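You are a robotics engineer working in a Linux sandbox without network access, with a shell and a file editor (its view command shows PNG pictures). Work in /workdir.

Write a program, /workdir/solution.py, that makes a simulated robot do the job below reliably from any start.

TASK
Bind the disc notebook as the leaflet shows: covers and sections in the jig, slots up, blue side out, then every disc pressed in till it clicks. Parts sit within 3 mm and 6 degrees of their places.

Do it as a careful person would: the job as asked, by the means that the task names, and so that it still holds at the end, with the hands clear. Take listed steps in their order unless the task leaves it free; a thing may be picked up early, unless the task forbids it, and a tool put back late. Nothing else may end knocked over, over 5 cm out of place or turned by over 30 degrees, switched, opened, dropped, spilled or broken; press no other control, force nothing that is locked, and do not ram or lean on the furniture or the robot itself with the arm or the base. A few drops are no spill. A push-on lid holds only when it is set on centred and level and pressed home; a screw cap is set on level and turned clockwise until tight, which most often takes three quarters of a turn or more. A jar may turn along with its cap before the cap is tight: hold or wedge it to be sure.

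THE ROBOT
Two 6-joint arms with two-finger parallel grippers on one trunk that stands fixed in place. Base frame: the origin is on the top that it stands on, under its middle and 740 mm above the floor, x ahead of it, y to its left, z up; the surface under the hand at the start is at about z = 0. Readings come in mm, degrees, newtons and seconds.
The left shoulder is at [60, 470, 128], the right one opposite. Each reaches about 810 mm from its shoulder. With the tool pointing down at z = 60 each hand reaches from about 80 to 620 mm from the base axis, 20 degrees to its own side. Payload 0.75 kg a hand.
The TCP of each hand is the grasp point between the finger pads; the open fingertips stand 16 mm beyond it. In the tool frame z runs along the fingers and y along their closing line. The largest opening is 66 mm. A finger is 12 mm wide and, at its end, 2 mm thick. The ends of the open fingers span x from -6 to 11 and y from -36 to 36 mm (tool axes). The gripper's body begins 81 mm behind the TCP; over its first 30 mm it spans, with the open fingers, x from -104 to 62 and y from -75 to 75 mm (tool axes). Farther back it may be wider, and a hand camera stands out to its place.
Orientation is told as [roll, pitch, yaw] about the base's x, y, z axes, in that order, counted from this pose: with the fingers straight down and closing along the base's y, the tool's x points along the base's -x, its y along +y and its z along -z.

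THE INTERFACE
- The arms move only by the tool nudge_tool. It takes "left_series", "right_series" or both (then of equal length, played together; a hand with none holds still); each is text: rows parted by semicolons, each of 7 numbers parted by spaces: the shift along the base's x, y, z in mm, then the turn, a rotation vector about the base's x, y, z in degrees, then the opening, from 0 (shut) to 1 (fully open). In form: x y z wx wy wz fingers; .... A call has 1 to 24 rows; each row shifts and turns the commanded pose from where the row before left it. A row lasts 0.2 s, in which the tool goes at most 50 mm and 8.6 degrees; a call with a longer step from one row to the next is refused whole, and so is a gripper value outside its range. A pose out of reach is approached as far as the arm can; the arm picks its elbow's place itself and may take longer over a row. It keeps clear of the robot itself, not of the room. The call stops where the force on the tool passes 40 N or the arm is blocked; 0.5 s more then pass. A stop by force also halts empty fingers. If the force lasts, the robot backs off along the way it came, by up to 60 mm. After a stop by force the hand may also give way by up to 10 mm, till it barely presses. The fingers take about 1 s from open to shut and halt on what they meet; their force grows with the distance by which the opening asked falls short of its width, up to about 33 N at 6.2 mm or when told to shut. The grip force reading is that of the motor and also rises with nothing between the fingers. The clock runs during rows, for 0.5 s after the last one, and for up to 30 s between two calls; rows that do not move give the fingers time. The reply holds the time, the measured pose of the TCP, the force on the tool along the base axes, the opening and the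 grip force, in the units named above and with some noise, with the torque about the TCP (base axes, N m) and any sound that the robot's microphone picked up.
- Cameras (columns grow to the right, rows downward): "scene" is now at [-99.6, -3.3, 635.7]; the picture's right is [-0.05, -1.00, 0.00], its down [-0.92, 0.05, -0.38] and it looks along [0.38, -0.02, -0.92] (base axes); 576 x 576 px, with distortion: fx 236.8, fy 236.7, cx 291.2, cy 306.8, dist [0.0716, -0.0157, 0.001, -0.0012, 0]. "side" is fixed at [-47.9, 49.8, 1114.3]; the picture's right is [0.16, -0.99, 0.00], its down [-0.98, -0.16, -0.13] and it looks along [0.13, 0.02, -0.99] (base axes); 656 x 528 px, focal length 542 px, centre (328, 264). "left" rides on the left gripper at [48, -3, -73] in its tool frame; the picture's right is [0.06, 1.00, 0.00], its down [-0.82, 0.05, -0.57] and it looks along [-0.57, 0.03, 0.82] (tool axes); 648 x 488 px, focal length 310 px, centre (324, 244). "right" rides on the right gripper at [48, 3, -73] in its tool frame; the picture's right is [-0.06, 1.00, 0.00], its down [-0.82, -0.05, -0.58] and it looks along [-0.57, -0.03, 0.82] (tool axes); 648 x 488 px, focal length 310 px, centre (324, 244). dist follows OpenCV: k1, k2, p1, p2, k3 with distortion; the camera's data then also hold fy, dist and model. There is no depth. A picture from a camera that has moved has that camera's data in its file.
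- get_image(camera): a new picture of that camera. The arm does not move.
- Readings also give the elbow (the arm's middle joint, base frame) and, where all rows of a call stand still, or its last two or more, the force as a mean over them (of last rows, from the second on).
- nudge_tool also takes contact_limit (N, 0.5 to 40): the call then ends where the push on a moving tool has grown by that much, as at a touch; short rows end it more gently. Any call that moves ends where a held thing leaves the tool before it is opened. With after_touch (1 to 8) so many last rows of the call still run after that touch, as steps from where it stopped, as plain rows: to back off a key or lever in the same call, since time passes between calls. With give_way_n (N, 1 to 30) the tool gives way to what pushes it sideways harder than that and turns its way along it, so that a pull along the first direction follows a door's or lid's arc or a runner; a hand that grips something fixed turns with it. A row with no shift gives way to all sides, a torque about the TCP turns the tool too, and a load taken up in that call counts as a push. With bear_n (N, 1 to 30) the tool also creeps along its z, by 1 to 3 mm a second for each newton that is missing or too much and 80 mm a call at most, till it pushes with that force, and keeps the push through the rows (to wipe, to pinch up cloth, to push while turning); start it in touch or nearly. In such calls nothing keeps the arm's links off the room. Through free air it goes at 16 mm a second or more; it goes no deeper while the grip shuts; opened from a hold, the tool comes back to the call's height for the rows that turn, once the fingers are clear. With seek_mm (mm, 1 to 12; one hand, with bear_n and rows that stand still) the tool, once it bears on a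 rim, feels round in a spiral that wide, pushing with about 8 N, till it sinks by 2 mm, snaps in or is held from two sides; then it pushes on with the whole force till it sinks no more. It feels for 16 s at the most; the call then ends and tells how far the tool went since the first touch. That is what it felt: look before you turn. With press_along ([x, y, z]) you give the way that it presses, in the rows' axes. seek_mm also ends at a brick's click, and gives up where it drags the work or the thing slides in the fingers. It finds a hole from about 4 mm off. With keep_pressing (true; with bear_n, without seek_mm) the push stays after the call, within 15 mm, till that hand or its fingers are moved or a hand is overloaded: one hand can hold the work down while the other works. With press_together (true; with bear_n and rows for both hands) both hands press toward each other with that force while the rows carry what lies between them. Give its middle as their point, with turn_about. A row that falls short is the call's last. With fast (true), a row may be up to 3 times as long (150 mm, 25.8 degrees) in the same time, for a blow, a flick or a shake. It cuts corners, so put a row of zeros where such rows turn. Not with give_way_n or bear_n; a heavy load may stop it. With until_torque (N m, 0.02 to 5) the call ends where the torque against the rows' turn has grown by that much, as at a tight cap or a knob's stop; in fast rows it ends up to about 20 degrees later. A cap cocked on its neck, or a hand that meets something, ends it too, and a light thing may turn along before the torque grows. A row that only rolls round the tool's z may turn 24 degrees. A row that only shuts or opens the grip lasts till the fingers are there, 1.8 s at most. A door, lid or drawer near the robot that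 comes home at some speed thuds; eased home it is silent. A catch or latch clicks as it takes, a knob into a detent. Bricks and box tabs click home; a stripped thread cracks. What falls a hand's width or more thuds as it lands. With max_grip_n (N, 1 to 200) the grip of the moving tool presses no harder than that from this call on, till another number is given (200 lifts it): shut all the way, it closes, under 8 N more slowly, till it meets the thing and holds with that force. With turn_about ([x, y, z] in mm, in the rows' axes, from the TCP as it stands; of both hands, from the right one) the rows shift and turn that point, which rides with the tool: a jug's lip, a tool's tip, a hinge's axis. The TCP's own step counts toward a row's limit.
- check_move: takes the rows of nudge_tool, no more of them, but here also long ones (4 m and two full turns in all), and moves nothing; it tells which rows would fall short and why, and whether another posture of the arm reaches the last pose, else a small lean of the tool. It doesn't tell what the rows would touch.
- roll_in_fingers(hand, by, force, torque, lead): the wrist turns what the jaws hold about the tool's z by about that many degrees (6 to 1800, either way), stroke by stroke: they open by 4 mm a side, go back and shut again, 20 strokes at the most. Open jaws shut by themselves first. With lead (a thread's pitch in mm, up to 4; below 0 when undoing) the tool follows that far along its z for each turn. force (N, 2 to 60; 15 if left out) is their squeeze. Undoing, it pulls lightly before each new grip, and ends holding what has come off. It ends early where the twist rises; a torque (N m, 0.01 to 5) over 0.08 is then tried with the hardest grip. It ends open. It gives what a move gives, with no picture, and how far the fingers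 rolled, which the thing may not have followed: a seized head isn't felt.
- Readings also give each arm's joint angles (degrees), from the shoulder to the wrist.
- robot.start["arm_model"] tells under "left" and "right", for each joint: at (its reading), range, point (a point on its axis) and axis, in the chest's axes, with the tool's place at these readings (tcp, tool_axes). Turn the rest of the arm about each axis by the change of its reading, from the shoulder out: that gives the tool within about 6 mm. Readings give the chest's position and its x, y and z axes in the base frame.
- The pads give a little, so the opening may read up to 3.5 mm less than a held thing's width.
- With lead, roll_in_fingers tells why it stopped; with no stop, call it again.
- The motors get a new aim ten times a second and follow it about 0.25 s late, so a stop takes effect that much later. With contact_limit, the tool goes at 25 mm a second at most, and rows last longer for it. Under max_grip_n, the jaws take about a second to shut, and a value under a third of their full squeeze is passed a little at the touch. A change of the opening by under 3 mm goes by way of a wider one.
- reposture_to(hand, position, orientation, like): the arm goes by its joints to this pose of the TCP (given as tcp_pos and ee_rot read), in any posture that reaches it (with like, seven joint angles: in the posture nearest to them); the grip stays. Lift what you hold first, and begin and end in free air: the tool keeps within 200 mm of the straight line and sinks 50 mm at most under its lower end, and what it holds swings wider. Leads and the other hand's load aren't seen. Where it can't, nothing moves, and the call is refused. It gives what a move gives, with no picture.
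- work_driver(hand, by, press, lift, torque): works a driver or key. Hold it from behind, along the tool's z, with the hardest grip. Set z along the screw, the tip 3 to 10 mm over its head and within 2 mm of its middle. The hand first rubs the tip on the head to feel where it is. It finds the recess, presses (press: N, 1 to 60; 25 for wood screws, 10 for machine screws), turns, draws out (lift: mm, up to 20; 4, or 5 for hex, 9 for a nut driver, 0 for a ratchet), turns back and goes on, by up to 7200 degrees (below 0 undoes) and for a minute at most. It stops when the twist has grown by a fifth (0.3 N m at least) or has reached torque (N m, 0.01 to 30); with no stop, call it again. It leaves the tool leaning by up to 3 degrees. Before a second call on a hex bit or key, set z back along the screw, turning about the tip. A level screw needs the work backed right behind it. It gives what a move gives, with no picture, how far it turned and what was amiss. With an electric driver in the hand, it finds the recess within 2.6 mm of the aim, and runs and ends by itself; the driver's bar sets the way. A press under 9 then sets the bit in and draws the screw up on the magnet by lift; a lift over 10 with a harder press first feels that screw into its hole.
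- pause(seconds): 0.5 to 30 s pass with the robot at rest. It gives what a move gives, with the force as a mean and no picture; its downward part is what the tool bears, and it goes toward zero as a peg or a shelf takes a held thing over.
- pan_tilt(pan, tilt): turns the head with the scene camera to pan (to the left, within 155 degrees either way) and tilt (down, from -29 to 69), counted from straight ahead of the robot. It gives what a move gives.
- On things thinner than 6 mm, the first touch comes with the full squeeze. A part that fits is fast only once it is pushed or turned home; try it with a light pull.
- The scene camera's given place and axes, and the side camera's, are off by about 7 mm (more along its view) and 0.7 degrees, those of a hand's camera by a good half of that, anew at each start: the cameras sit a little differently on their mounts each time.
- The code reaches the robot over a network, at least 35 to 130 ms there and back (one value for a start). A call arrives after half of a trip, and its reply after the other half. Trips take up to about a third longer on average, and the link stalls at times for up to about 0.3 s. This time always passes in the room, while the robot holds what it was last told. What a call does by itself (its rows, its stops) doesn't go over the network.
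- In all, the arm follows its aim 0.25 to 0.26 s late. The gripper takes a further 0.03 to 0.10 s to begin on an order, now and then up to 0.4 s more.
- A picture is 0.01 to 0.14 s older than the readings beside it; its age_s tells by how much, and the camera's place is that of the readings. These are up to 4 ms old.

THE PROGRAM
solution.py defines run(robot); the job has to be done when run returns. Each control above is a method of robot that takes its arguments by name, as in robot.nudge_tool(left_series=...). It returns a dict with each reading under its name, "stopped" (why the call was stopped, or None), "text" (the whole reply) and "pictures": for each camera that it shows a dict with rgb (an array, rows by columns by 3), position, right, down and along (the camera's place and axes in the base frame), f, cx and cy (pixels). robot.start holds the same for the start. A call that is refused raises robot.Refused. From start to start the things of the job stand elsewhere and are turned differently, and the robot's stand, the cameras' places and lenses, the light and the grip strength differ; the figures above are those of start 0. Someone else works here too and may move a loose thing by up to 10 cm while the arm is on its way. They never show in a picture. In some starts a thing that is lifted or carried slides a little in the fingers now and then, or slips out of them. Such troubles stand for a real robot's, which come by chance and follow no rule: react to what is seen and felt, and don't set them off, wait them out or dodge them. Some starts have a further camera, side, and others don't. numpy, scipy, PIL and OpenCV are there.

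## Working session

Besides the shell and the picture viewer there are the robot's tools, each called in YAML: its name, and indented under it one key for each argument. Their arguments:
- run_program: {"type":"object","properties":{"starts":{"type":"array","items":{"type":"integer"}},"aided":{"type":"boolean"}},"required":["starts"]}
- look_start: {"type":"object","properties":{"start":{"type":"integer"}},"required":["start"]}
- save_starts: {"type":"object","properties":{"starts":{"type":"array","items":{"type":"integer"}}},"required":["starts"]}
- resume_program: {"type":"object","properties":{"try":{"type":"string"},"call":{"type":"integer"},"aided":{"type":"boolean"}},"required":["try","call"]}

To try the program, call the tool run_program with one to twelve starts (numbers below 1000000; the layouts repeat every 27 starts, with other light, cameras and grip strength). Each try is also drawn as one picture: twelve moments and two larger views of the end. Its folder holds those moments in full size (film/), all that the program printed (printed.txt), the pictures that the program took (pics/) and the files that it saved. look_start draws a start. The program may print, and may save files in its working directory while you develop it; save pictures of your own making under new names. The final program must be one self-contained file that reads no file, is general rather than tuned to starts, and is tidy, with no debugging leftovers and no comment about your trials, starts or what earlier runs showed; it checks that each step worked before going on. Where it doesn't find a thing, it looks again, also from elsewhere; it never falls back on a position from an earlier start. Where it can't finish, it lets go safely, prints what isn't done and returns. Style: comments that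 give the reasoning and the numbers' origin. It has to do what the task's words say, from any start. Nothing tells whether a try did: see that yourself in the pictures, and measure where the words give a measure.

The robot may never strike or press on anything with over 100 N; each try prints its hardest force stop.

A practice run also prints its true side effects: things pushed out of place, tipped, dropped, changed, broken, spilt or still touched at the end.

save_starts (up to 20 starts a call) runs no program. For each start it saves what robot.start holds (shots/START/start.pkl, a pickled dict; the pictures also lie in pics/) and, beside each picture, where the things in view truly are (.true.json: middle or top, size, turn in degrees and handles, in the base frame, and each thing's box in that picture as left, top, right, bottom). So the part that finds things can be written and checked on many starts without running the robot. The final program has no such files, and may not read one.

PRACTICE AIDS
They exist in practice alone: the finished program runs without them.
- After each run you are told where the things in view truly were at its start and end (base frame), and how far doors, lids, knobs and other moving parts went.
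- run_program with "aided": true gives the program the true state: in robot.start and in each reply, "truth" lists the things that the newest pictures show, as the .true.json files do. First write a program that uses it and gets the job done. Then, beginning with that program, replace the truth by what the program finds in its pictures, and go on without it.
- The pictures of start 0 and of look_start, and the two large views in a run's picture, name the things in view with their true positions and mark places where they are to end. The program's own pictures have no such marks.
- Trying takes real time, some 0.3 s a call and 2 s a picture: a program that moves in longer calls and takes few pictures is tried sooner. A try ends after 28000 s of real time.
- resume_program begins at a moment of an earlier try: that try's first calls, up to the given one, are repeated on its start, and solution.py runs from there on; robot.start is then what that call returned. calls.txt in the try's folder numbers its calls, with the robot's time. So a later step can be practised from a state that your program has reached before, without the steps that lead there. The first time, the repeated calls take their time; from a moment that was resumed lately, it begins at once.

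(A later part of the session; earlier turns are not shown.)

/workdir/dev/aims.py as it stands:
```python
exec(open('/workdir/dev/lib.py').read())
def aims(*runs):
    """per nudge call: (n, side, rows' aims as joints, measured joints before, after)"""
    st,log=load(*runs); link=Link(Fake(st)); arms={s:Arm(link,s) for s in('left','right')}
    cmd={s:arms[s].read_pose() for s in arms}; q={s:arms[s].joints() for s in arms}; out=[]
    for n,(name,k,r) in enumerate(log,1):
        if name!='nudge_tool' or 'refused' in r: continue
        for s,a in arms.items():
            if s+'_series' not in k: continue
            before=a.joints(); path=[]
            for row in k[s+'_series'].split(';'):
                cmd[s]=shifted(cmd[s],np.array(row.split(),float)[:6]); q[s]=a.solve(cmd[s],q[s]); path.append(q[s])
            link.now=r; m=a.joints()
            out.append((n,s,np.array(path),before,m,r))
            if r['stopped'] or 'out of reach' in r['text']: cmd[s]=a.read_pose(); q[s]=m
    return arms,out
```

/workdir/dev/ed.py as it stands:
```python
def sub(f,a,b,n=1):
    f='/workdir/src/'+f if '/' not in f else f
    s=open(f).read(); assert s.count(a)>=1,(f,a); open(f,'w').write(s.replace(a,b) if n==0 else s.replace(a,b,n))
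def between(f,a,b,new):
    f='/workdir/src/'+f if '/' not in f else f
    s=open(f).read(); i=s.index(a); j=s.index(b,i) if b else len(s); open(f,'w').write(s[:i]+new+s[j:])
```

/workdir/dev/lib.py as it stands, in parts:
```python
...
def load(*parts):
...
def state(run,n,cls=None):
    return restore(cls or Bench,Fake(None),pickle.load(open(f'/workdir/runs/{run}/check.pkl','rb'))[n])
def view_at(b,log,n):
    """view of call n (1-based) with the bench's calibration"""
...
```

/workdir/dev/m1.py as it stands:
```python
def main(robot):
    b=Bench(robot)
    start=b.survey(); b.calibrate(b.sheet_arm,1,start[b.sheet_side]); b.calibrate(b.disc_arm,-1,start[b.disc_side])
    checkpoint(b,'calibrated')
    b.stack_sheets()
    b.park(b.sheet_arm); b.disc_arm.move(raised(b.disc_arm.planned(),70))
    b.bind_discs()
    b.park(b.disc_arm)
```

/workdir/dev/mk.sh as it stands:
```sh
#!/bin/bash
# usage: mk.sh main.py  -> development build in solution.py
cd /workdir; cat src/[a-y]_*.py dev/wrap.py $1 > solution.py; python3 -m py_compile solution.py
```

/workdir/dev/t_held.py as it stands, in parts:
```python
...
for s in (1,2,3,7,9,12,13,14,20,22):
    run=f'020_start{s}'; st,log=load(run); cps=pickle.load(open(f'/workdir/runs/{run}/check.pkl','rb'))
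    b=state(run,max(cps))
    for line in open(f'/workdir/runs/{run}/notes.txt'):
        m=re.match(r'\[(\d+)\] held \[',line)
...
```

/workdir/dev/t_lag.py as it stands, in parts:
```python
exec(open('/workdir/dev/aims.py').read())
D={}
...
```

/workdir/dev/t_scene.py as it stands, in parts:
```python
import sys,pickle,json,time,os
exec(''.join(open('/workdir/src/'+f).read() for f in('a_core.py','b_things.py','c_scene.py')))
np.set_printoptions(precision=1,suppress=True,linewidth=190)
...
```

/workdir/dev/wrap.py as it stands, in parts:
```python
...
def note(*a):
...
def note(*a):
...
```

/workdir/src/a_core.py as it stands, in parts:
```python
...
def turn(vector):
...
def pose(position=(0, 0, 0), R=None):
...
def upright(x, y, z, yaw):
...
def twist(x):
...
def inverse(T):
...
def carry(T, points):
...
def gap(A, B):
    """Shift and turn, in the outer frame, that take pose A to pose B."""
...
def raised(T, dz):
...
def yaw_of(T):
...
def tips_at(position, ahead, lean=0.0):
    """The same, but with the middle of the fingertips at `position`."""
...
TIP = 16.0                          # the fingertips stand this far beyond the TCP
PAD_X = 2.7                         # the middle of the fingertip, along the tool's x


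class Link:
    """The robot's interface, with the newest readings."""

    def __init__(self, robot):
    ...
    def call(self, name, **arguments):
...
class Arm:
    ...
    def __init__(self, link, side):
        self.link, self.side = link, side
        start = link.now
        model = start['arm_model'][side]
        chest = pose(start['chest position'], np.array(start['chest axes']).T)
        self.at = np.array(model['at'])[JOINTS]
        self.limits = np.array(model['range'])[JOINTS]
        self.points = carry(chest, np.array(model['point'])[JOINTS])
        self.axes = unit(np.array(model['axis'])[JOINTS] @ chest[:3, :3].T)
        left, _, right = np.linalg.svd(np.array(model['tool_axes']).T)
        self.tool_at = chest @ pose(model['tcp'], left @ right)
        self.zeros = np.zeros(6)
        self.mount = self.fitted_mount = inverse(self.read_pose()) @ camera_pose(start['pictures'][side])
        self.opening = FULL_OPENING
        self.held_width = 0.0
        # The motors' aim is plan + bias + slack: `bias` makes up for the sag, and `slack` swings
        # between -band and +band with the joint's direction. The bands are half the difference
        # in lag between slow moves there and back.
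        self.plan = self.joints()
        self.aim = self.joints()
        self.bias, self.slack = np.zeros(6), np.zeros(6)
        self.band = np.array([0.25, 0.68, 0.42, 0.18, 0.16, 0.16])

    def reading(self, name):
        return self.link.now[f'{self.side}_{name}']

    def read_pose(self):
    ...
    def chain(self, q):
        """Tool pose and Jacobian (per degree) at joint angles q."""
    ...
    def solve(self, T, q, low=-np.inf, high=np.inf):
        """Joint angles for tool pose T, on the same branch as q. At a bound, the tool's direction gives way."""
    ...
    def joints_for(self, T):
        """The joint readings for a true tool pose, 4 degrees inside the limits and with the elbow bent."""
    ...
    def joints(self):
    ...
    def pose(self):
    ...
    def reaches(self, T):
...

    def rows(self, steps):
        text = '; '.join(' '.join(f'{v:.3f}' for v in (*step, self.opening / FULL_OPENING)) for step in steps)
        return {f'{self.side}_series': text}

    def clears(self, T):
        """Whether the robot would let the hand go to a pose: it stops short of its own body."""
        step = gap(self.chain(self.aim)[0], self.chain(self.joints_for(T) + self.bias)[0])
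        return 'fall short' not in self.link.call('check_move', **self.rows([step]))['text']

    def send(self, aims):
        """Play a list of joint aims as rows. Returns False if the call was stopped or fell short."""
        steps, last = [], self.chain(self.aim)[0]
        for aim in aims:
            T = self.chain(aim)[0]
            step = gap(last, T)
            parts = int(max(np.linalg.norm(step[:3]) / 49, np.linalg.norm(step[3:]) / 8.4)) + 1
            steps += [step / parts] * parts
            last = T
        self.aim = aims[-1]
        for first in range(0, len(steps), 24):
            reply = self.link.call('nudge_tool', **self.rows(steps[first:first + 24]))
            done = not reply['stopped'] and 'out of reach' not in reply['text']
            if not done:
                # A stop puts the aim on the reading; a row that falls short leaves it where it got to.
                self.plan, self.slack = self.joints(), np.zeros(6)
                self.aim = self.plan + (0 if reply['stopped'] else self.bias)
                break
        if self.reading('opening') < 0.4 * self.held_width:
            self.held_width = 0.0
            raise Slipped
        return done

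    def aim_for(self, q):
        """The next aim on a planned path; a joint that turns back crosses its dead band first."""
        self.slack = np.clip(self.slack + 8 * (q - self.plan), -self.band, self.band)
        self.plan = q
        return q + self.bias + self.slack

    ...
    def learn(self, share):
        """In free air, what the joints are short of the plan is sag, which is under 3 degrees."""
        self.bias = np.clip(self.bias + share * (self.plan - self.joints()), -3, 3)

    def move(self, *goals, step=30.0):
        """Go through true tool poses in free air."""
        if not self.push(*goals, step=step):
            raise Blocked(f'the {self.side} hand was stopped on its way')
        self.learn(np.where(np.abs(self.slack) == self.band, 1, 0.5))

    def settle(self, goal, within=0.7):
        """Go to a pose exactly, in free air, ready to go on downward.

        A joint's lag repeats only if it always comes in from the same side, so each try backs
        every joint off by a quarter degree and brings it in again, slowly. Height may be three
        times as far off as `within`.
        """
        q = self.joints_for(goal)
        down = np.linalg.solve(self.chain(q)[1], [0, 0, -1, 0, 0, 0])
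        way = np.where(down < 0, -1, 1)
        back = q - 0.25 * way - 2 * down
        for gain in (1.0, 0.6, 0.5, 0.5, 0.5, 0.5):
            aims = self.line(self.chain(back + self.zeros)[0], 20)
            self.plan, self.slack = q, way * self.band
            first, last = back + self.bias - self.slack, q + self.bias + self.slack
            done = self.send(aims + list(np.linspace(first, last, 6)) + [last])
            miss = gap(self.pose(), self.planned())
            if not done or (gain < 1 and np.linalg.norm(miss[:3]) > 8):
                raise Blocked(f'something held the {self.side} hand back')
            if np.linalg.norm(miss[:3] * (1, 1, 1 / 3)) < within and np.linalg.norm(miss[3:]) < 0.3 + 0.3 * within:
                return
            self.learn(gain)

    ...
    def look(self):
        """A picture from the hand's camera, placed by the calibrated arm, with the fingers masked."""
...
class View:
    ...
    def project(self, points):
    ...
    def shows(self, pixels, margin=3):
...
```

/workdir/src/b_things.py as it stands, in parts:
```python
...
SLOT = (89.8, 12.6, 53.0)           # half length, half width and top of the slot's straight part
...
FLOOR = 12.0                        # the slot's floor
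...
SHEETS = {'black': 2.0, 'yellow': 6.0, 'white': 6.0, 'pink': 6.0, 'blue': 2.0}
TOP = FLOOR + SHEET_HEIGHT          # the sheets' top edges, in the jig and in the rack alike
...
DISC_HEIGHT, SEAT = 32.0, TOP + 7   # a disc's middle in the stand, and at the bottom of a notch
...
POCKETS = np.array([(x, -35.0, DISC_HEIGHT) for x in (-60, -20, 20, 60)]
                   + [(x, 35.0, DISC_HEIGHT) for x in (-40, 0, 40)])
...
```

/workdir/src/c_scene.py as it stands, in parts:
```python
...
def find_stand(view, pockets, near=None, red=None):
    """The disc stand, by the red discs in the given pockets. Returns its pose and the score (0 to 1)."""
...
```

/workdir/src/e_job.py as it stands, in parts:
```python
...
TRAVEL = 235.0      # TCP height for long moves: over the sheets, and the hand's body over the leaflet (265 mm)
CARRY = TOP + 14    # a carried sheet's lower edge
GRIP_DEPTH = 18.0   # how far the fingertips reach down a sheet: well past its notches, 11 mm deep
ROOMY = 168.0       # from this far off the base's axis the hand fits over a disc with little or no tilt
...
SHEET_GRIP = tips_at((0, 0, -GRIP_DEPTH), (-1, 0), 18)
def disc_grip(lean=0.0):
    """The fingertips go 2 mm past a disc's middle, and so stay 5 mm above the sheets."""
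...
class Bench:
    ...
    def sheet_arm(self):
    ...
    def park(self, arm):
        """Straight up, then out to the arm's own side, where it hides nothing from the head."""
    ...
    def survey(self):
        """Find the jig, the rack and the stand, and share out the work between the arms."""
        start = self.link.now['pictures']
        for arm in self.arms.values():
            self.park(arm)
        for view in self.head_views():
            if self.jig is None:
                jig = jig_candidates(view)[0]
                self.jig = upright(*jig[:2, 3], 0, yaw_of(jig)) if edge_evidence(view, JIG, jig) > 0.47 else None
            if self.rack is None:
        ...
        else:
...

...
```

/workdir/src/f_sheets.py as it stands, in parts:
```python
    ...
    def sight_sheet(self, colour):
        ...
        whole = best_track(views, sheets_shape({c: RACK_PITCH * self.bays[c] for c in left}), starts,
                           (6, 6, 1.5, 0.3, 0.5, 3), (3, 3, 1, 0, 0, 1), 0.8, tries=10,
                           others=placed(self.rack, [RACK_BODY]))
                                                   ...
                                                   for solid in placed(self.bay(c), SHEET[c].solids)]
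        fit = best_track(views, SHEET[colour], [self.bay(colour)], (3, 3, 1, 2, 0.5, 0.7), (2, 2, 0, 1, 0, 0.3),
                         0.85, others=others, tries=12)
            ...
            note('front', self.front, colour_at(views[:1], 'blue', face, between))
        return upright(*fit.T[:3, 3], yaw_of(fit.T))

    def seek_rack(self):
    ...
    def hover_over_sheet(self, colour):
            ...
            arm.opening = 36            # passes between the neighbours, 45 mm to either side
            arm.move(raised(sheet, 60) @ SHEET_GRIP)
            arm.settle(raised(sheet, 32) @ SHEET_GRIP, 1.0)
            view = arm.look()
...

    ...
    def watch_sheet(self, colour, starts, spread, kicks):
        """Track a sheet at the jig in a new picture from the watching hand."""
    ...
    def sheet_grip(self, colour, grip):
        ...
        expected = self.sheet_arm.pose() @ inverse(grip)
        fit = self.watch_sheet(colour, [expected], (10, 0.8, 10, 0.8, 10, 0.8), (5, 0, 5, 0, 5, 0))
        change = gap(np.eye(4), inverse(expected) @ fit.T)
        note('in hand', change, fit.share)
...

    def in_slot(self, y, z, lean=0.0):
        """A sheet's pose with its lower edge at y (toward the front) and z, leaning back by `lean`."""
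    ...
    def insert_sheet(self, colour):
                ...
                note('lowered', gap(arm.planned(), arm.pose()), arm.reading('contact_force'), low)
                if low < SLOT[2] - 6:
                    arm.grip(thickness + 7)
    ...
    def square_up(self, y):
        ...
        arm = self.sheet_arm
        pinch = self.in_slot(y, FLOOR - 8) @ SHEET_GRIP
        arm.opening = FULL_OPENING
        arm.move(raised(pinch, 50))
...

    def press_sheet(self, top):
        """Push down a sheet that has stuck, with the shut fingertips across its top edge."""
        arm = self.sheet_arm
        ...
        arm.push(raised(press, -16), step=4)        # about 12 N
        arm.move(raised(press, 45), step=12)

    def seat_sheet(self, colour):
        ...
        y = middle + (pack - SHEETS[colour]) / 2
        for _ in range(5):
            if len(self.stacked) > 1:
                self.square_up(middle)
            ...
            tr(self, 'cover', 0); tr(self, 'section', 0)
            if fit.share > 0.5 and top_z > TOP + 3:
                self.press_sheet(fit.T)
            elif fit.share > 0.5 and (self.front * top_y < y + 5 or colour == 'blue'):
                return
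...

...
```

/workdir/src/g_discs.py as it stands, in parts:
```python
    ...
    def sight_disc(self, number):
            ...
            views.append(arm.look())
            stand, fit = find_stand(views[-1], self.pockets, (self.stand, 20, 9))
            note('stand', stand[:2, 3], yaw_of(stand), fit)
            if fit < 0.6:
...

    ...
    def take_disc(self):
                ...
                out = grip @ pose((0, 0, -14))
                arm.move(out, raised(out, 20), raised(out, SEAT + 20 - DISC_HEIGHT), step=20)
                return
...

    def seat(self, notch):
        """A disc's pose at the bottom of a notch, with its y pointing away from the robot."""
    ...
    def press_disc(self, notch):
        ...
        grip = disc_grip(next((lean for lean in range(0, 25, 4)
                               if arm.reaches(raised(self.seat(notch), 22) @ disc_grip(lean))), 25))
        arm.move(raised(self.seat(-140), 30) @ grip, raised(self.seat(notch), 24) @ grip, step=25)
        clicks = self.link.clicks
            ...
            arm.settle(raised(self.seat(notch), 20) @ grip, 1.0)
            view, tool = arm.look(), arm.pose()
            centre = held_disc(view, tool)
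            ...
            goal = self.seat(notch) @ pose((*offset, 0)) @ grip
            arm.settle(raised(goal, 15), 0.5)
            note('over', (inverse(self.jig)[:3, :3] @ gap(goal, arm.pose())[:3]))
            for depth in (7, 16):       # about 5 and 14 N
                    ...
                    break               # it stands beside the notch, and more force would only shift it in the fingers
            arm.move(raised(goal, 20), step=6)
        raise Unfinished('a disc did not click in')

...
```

View /workdir/pics/z.png

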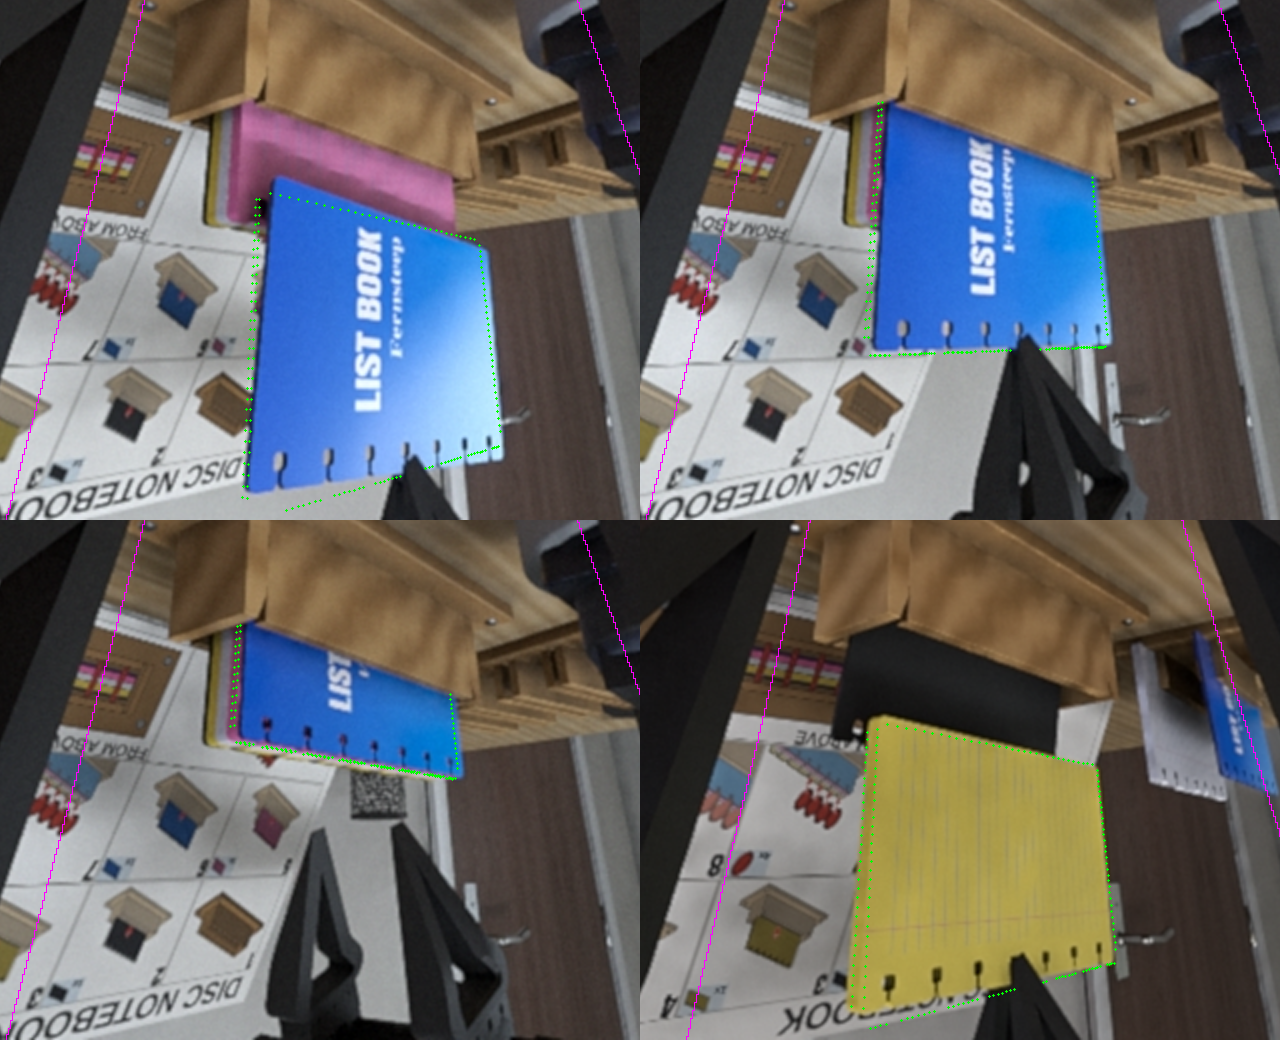

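```bash
cd /workdir && cat > /tmp/e.py <<'EOF'
exec(open('/workdir/dev/ed.py').read())
f='a_core.py'
sub(f,'''PAD_X = 2.7                         # the middle of the fingertip, along the tool's x
''','''PAD_X = 2.7                         # the middle of the fingertip, along the tool's x
# Both in degrees for each joint, measured as the lag behind the aim in slow moves there and back:
# half the difference, and the mean for each mm that a degree of the joint lifts the tool.
DEAD_BAND = np.array([0.3, 0.68, 0.5, 0.18, 0.16, 0.25])
SAG = np.array([0, 0.105, 0.085, 0, 0, 0])
''')
between(f,"        # The motors' aim is plan","    def reading",'''        # The motors' aim is plan + sag + slack. `bias` is the learnt part of the sag, and `slack`
        # swings across the dead band with the joint's direction.
        self.plan = self.joints()
        self.aim = self.joints()
        self.bias, self.slack = np.zeros(6), np.zeros(6)
        self.anchored = False

''')
sub(f,"self.chain(self.joints_for(T) + self.bias)[0])","self.chain(self.loaded(self.joints_for(T)))[0])")
sub(f,'''    def rows(self, steps):''','''    def loaded(self, q):
        """The aim under which the arm sags to joint angles q."""
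        return q + self.bias + SAG * self.chain(q)[1][2]

    def anchor(self):
        """Set the motors' aim outright, in free air: rows only shift it, from a start that no reading tells."""
        T = raised(self.read_pose(), 6)     # about the sag
        try:
            self.link.call('reposture_to', hand=self.side, position=T[:3, 3].tolist(),
                           orientation=list(self.reading('ee_rot')), like=list(self.reading('joint angles')))
        except self.link.robot.Refused:
            return
        self.plan, self.slack, self.anchored = self.joints(), np.zeros(6), True
        self.aim = self.solve(T, self.plan)

    def rows(self, steps):''')
sub(f,'''                self.plan, self.slack = self.joints(), np.zeros(6)
                self.aim = self.plan + (0 if reply['stopped'] else self.bias)
''','''                self.plan, self.slack, self.anchored = self.joints(), np.zeros(6), False
                self.aim = self.plan if reply['stopped'] else self.loaded(self.plan)
''')
sub(f,"-self.band, self.band)\n        self.plan = q\n        return q + self.bias + self.slack","-DEAD_BAND, DEAD_BAND)\n        self.plan = q\n        return self.loaded(q) + self.slack")
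sub(f,"np.abs(self.slack) == self.band","np.abs(self.slack) == DEAD_BAND")
sub(f,'''            self.plan, self.slack = q, way * self.band
            first, last = back + self.bias - self.slack, q + self.bias + self.slack
''','''            self.plan, self.slack = q, way * DEAD_BAND
            first, last = self.loaded(back) - self.slack, self.loaded(q) + self.slack
''')
sub(f,'''        """In free air, what the joints are short of the plan is sag, which is under 3 degrees."""
        self.bias = np.clip(self.bias + share * (self.plan - self.joints()), -3, 3)''','''        """In free air, what the joints are short of the plan is more sag, of 2 degrees at most."""
        self.bias = np.clip(self.bias + share * (self.plan - self.joints()), -2, 2)''')
sub(f,'''        self.learn(np.where(np.abs(self.slack) == DEAD_BAND, 1, 0.5))
''','''        self.learn(np.where(np.abs(self.slack) == DEAD_BAND, 0.7, 0.4))
        if not self.anchored and self.pose()[2, 3] > 190:
            self.anchor()
''')
f='e_job.py'
sub(f,"GRIP_DEPTH = 18.0   # how far the fingertips reach down a sheet: well past its notches, 11 mm deep","GRIP_DEPTH = 27.0   # how far the fingertips reach down a sheet: a slide of 15 mm still leaves them past its notches")
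sub(f,"CARRY = TOP + 14 ","CARRY = TOP + 22 ")
sub(f,"        for arm in self.arms.values():\n            self.park(arm)\n","        for arm in self.arms.values():\n            arm.anchor()\n            self.park(arm)\n")
f='f_sheets.py'
sub(f,"(3, 3, 1, 2, 0.5, 0.7), (2, 2, 0, 1, 0, 0.3)","(3, 3, 0.15, 2, 0.3, 0.7), (2, 2, 0, 1, 0, 0.3)")
sub(f,"(6, 6, 1.5, 0.3, 0.5, 3), (3, 3, 1, 0, 0, 1)","(6, 6, 0.4, 0.3, 0.3, 3), (3, 3, 0, 0, 0, 1)")
sub(f,"        return upright(*fit.T[:3, 3], yaw_of(fit.T))\n","        return upright(*fit.T[:2, 3], TOP, yaw_of(fit.T))\n")
sub(f,"            arm.move(raised(sheet, 60) @ SHEET_GRIP)\n            arm.settle(raised(sheet, 32) @ SHEET_GRIP, 1.0)","            arm.move(raised(sheet, GRIP_DEPTH + 42) @ SHEET_GRIP)\n            arm.settle(raised(sheet, GRIP_DEPTH + 14) @ SHEET_GRIP, 1.0)")
sub(f,'''        fit = self.watch_sheet(colour, [expected], (10, 0.8, 10, 0.8, 10, 0.8), (5, 0, 5, 0, 5, 0))
''','''        starts = [expected @ twist((0, 0, -slide, 0, tilt, 0)) for slide in (0, 7, 14, 21) for tilt in (0, -6, 6)]
        fit = self.watch_sheet(colour, starts, (10, 0.8, 10, 0.8, 10, 0.8), (5, 0, 5, 0, 5, 0))
''')
sub(f,"        pinch = self.in_slot(y, FLOOR - 8) @ SHEET_GRIP\n","        pinch = self.in_slot(y, FLOOR) @ SHEET_GRIP\n")
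sub(f,'''        """Push down a sheet that has stuck, with the shut fingertips across its top edge."""''','''        """Push down a sheet that has stuck, with the shut fingertips across its top edge. Returns the height felt."""''')
sub(f,'''        arm.move(raised(press, 45), step=12)
''','''        felt = carry(arm.pose(), (PAD_X, 0, TIP))[2]
        note('felt', felt)
        arm.move(raised(press, 45), step=12)
        return felt
''')
sub(f,'''        for _ in range(5):
            if len(self.stacked) > 1:''','''        felt_down = False
        for _ in range(5):
            if len(self.stacked) > 1:''')
sub(f,'''            if fit.share > 0.5 and top_z > TOP + 3:
                self.press_sheet(fit.T)
''','''            # The camera gives the height to about 3 mm; where it is in doubt, the touch decides.
            if fit.share > 0.5 and top_z > TOP + (8 if felt_down else 3.5):
                felt_down = self.press_sheet(fit.T) < TOP + 3
''')
f='g_discs.py'
sub(f,'''            stand, fit = find_stand(views[-1], self.pockets, (self.stand, 20, 9))
''','''            shown = views[-1].shows(views[-1].project(carry(self.stand, POCKETS)), 20)
            pockets = [other for other in self.pockets if shown[other] or other == number]
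            stand, fit = find_stand(views[-1], pockets, (self.stand, 20, 8 if len(pockets) > 1 else 0))
''')
between(f,"        arm.move(raised(self.seat(-140), 30)","            view, tool = arm.look()",'''        # High enough for a disc that has slid down in the fingers to clear the pack.
        arm.move(raised(self.seat(-140), 48) @ grip, raised(self.seat(notch), 36) @ grip, step=25)
        clicks = self.link.clicks
        # A notch takes a disc from about 2 mm off, so further tries go round in steps of that size.
        for offset in ((0, 0), (0, 0), (2, 0), (-2, 0), (0, 2.5), (0, -2.5), (3.5, 0), (-3.5, 0)):
''')
sub(f,"arm.reaches(raised(self.seat(notch), 22) @ disc_grip(lean))), 25))","arm.reaches(raised(self.seat(notch), 24) @ disc_grip(lean))), 25))")
sub(f,"            arm.settle(raised(goal, 15), 0.5)\n","            arm.settle(raised(goal, 18), 0.5)\n")
sub(f,"            arm.move(raised(goal, 20), step=6)\n","            arm.move(raised(goal, 28), step=6)\n")
sub(f,"arm.move(out, raised(out, 20), raised(out, SEAT + 20 - DISC_HEIGHT), step=20)","arm.move(out, raised(out, 20), raised(out, SEAT + 34 - DISC_HEIGHT), step=20)")
sub('/workdir/dev/aims.py',"        if name!='nudge_tool' or","""        if name=='reposture_to' and 'refused' not in r:
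            s=k['hand']; ro,pi,ya=k['orientation']; cmd[s]=pose(k['position'],turn((0,0,ya))@turn((0,pi,0))@turn((ro,0,0))@np.diag([-1.,1,-1])); link.now=r
        if name!='nudge_tool' or""")
EOF
python3 /tmp/e.py; grep -n "band" src/*.py; sed -n '/def insert_sheet/,/def square_up/p' src/f_sheets.py | head -40 >/dev/null
cat > /tmp/p.py <<'EOF'
exec(open('/workdir/dev/lib.py').read())
import re
# reach of the raised carry poses, and the in-hand tracker against the truth
for s in (1,2,3,5,7,9,12,13,14,20,22):
    run=f'020_start{s}'; st,log=load(run); b=state(run,max(pickle.load(open(f'/workdir/runs/{run}/check.pkl','rb'))))
    out=[]; L=[int(re.match(r'\[(\d+)',l).group(1)) for l in open(f'/workdir/runs/{run}/notes.txt') if 'in hand' in l]
    for k,n in enumerate(L):
        colour=list(SHEETS)[k//2]; v=view_at(b,log,n); exp=b.sheet_arm.pose()@inverse(tips_at((0,0,-18),(-1,0),18))
        starts=[exp@twist((0,0,-sl,0,t,0)) for sl in (0,7,14,21) for t in (0,-6,6)]
        fit=b.watch_sheet(colour,starts,(10,.8,10,.8,10,.8),(5,0,5,0,5,0))
        t=[t for t in log[n-1][2]['truth'] if colour in t['name']][0]
        c=carry(fit.T,(0,0,-50)); e=inverse(b.jig)[:3,:3]@(c-t['centre']); out.append(f'{e[0]:.0f},{e[2]:.0f}({fit.share:.2f})'.replace('0.','.'))
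    a=b.sheet_arm; a.plan=a.joints(); T=b.in_slot(0,CARRY)@SHEET_GRIP
    print(s,' '.join(out),'carry miss',np.abs(gap(a.chain(a.joints_for(T)+a.zeros)[0],T)).max().round(1))
EOF
python3 /tmp/p.py
```

```text
src/a_core.py:136:    aim by a dead band, which the readings show and `move` adds in advance. The joints' zeros are
src/a_core.py:156:        # swings across the dead band with the joint's direction.
src/a_core.py:264:        """The next aim on a planned path; a joint that turns back crosses its dead band first."""
1 -2,-1(.80) -2,-1(.82) -2,-2(.97) -3,-2(.89) -4,-2(.96) -3,-2(.98) -3,-2(.95) -3,-2(.98) -2,-1(.91) -3,-2(.89) carry miss 0.0
2 -1,-1(.80) 1,-1(.85) -0,-1(.97) -0,-1(1.00) 0,-1(.91) -0,-1(.99) -0,-1(.98) 0,-1(.95) 0,-1(1.00) 0,-1(.95) carry miss 0.0
3 1,-1(.81) -0,-2(.80) -2,-2(.94) -2,-1(.92) -1,-2(.97) -2,-2(.97) -1,-2(.91) -1,-1(.99) -1,-1(.82) -0,-1(.78) carry miss 0.0
5 3,-1(.77) 3,-1(.80) 3,-2(.92) 1,-1(.88) 1,-1(.99) 1,-1(.95) 2,-2(.99) 2,-1(.92) 2,-1(.91) 3,-1(.89) carry miss 0.0
7 1,-2(.76) 2,-3(.77) 1,-3(.93) 0,-2(.92) 1,-3(.98) 0,-3(.94) 1,-3(.97) 1,-3(.95) 2,-3(.82) 3,-2(.75) carry miss 0.0
9 3,-2(.80) 2,-2(.82) 0,-2(.95) -1,-1(.86) 0,-2(.90) 0,-1(.85) 1,-2(.90) 1,-2(.91) 1,-2(.86) 3,-1(.86) carry miss 0.0
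12 -4,-1(.80) -5,-2(.77) -3,-2(.86) -4,-1(1.00) -4,-1(.99) -5,-1(.98) -5,-2(.99) -4,-1(.98) -4,-2(.85) -3,-1(.93) carry miss 0.0
13 -1,-1(.81) -1,-2(.78) -3,-2(.95) -3,-2(.91) -3,-2(.95) -4,-2(.96) -2,-1(.98) -3,-2(1.00) -3,-1(.94) -2,-1(.96) carry miss 0.0
14 -4,-1(.79) -4,-0(.81) -3,-1(.93) -3,-1(.99) -3,-1(1.00) -3,-0(.99) -3,-1(.99) -3,-1(.98) -4,-2(.91) -3,-1(.98) carry miss 0.0
20 0,-2(.84) -0,-2(.84) -0,-1(.99) -1,-1(.99) -1,-1(.99) -0,-1(.98) -1,-1(.99) -0,-1(.98) -1,-2(.95) -1,-1(.94) carry miss 0.0
22 2,-2(.70) 2,-2(.82) 0,-1(.95) 0,-2(.95) 1,-2(.90) -0,-1(.97) 1,-1(.97) 1,-1(.98) 1,-1(.96) 2,-1(.94) carry miss 0.0
```

```bash
cd /workdir && python3 - <<'EOF'
exec(open('/workdir/dev/ed.py').read())
sub('e_job.py',"GRIP_DEPTH = 27.0   # how far the fingertips reach down a sheet: a slide of 15 mm still leaves them past its notches","GRIP_DEPTH = 25.0   # how far the fingertips reach down a sheet: well past its notches, 11 mm deep")
sub('f_sheets.py',"if low < SLOT[2] - 6:","if low < SLOT[2] - 5:")
EOF
dev/mk.sh dev/m1.py
```

```text
(no output)
```

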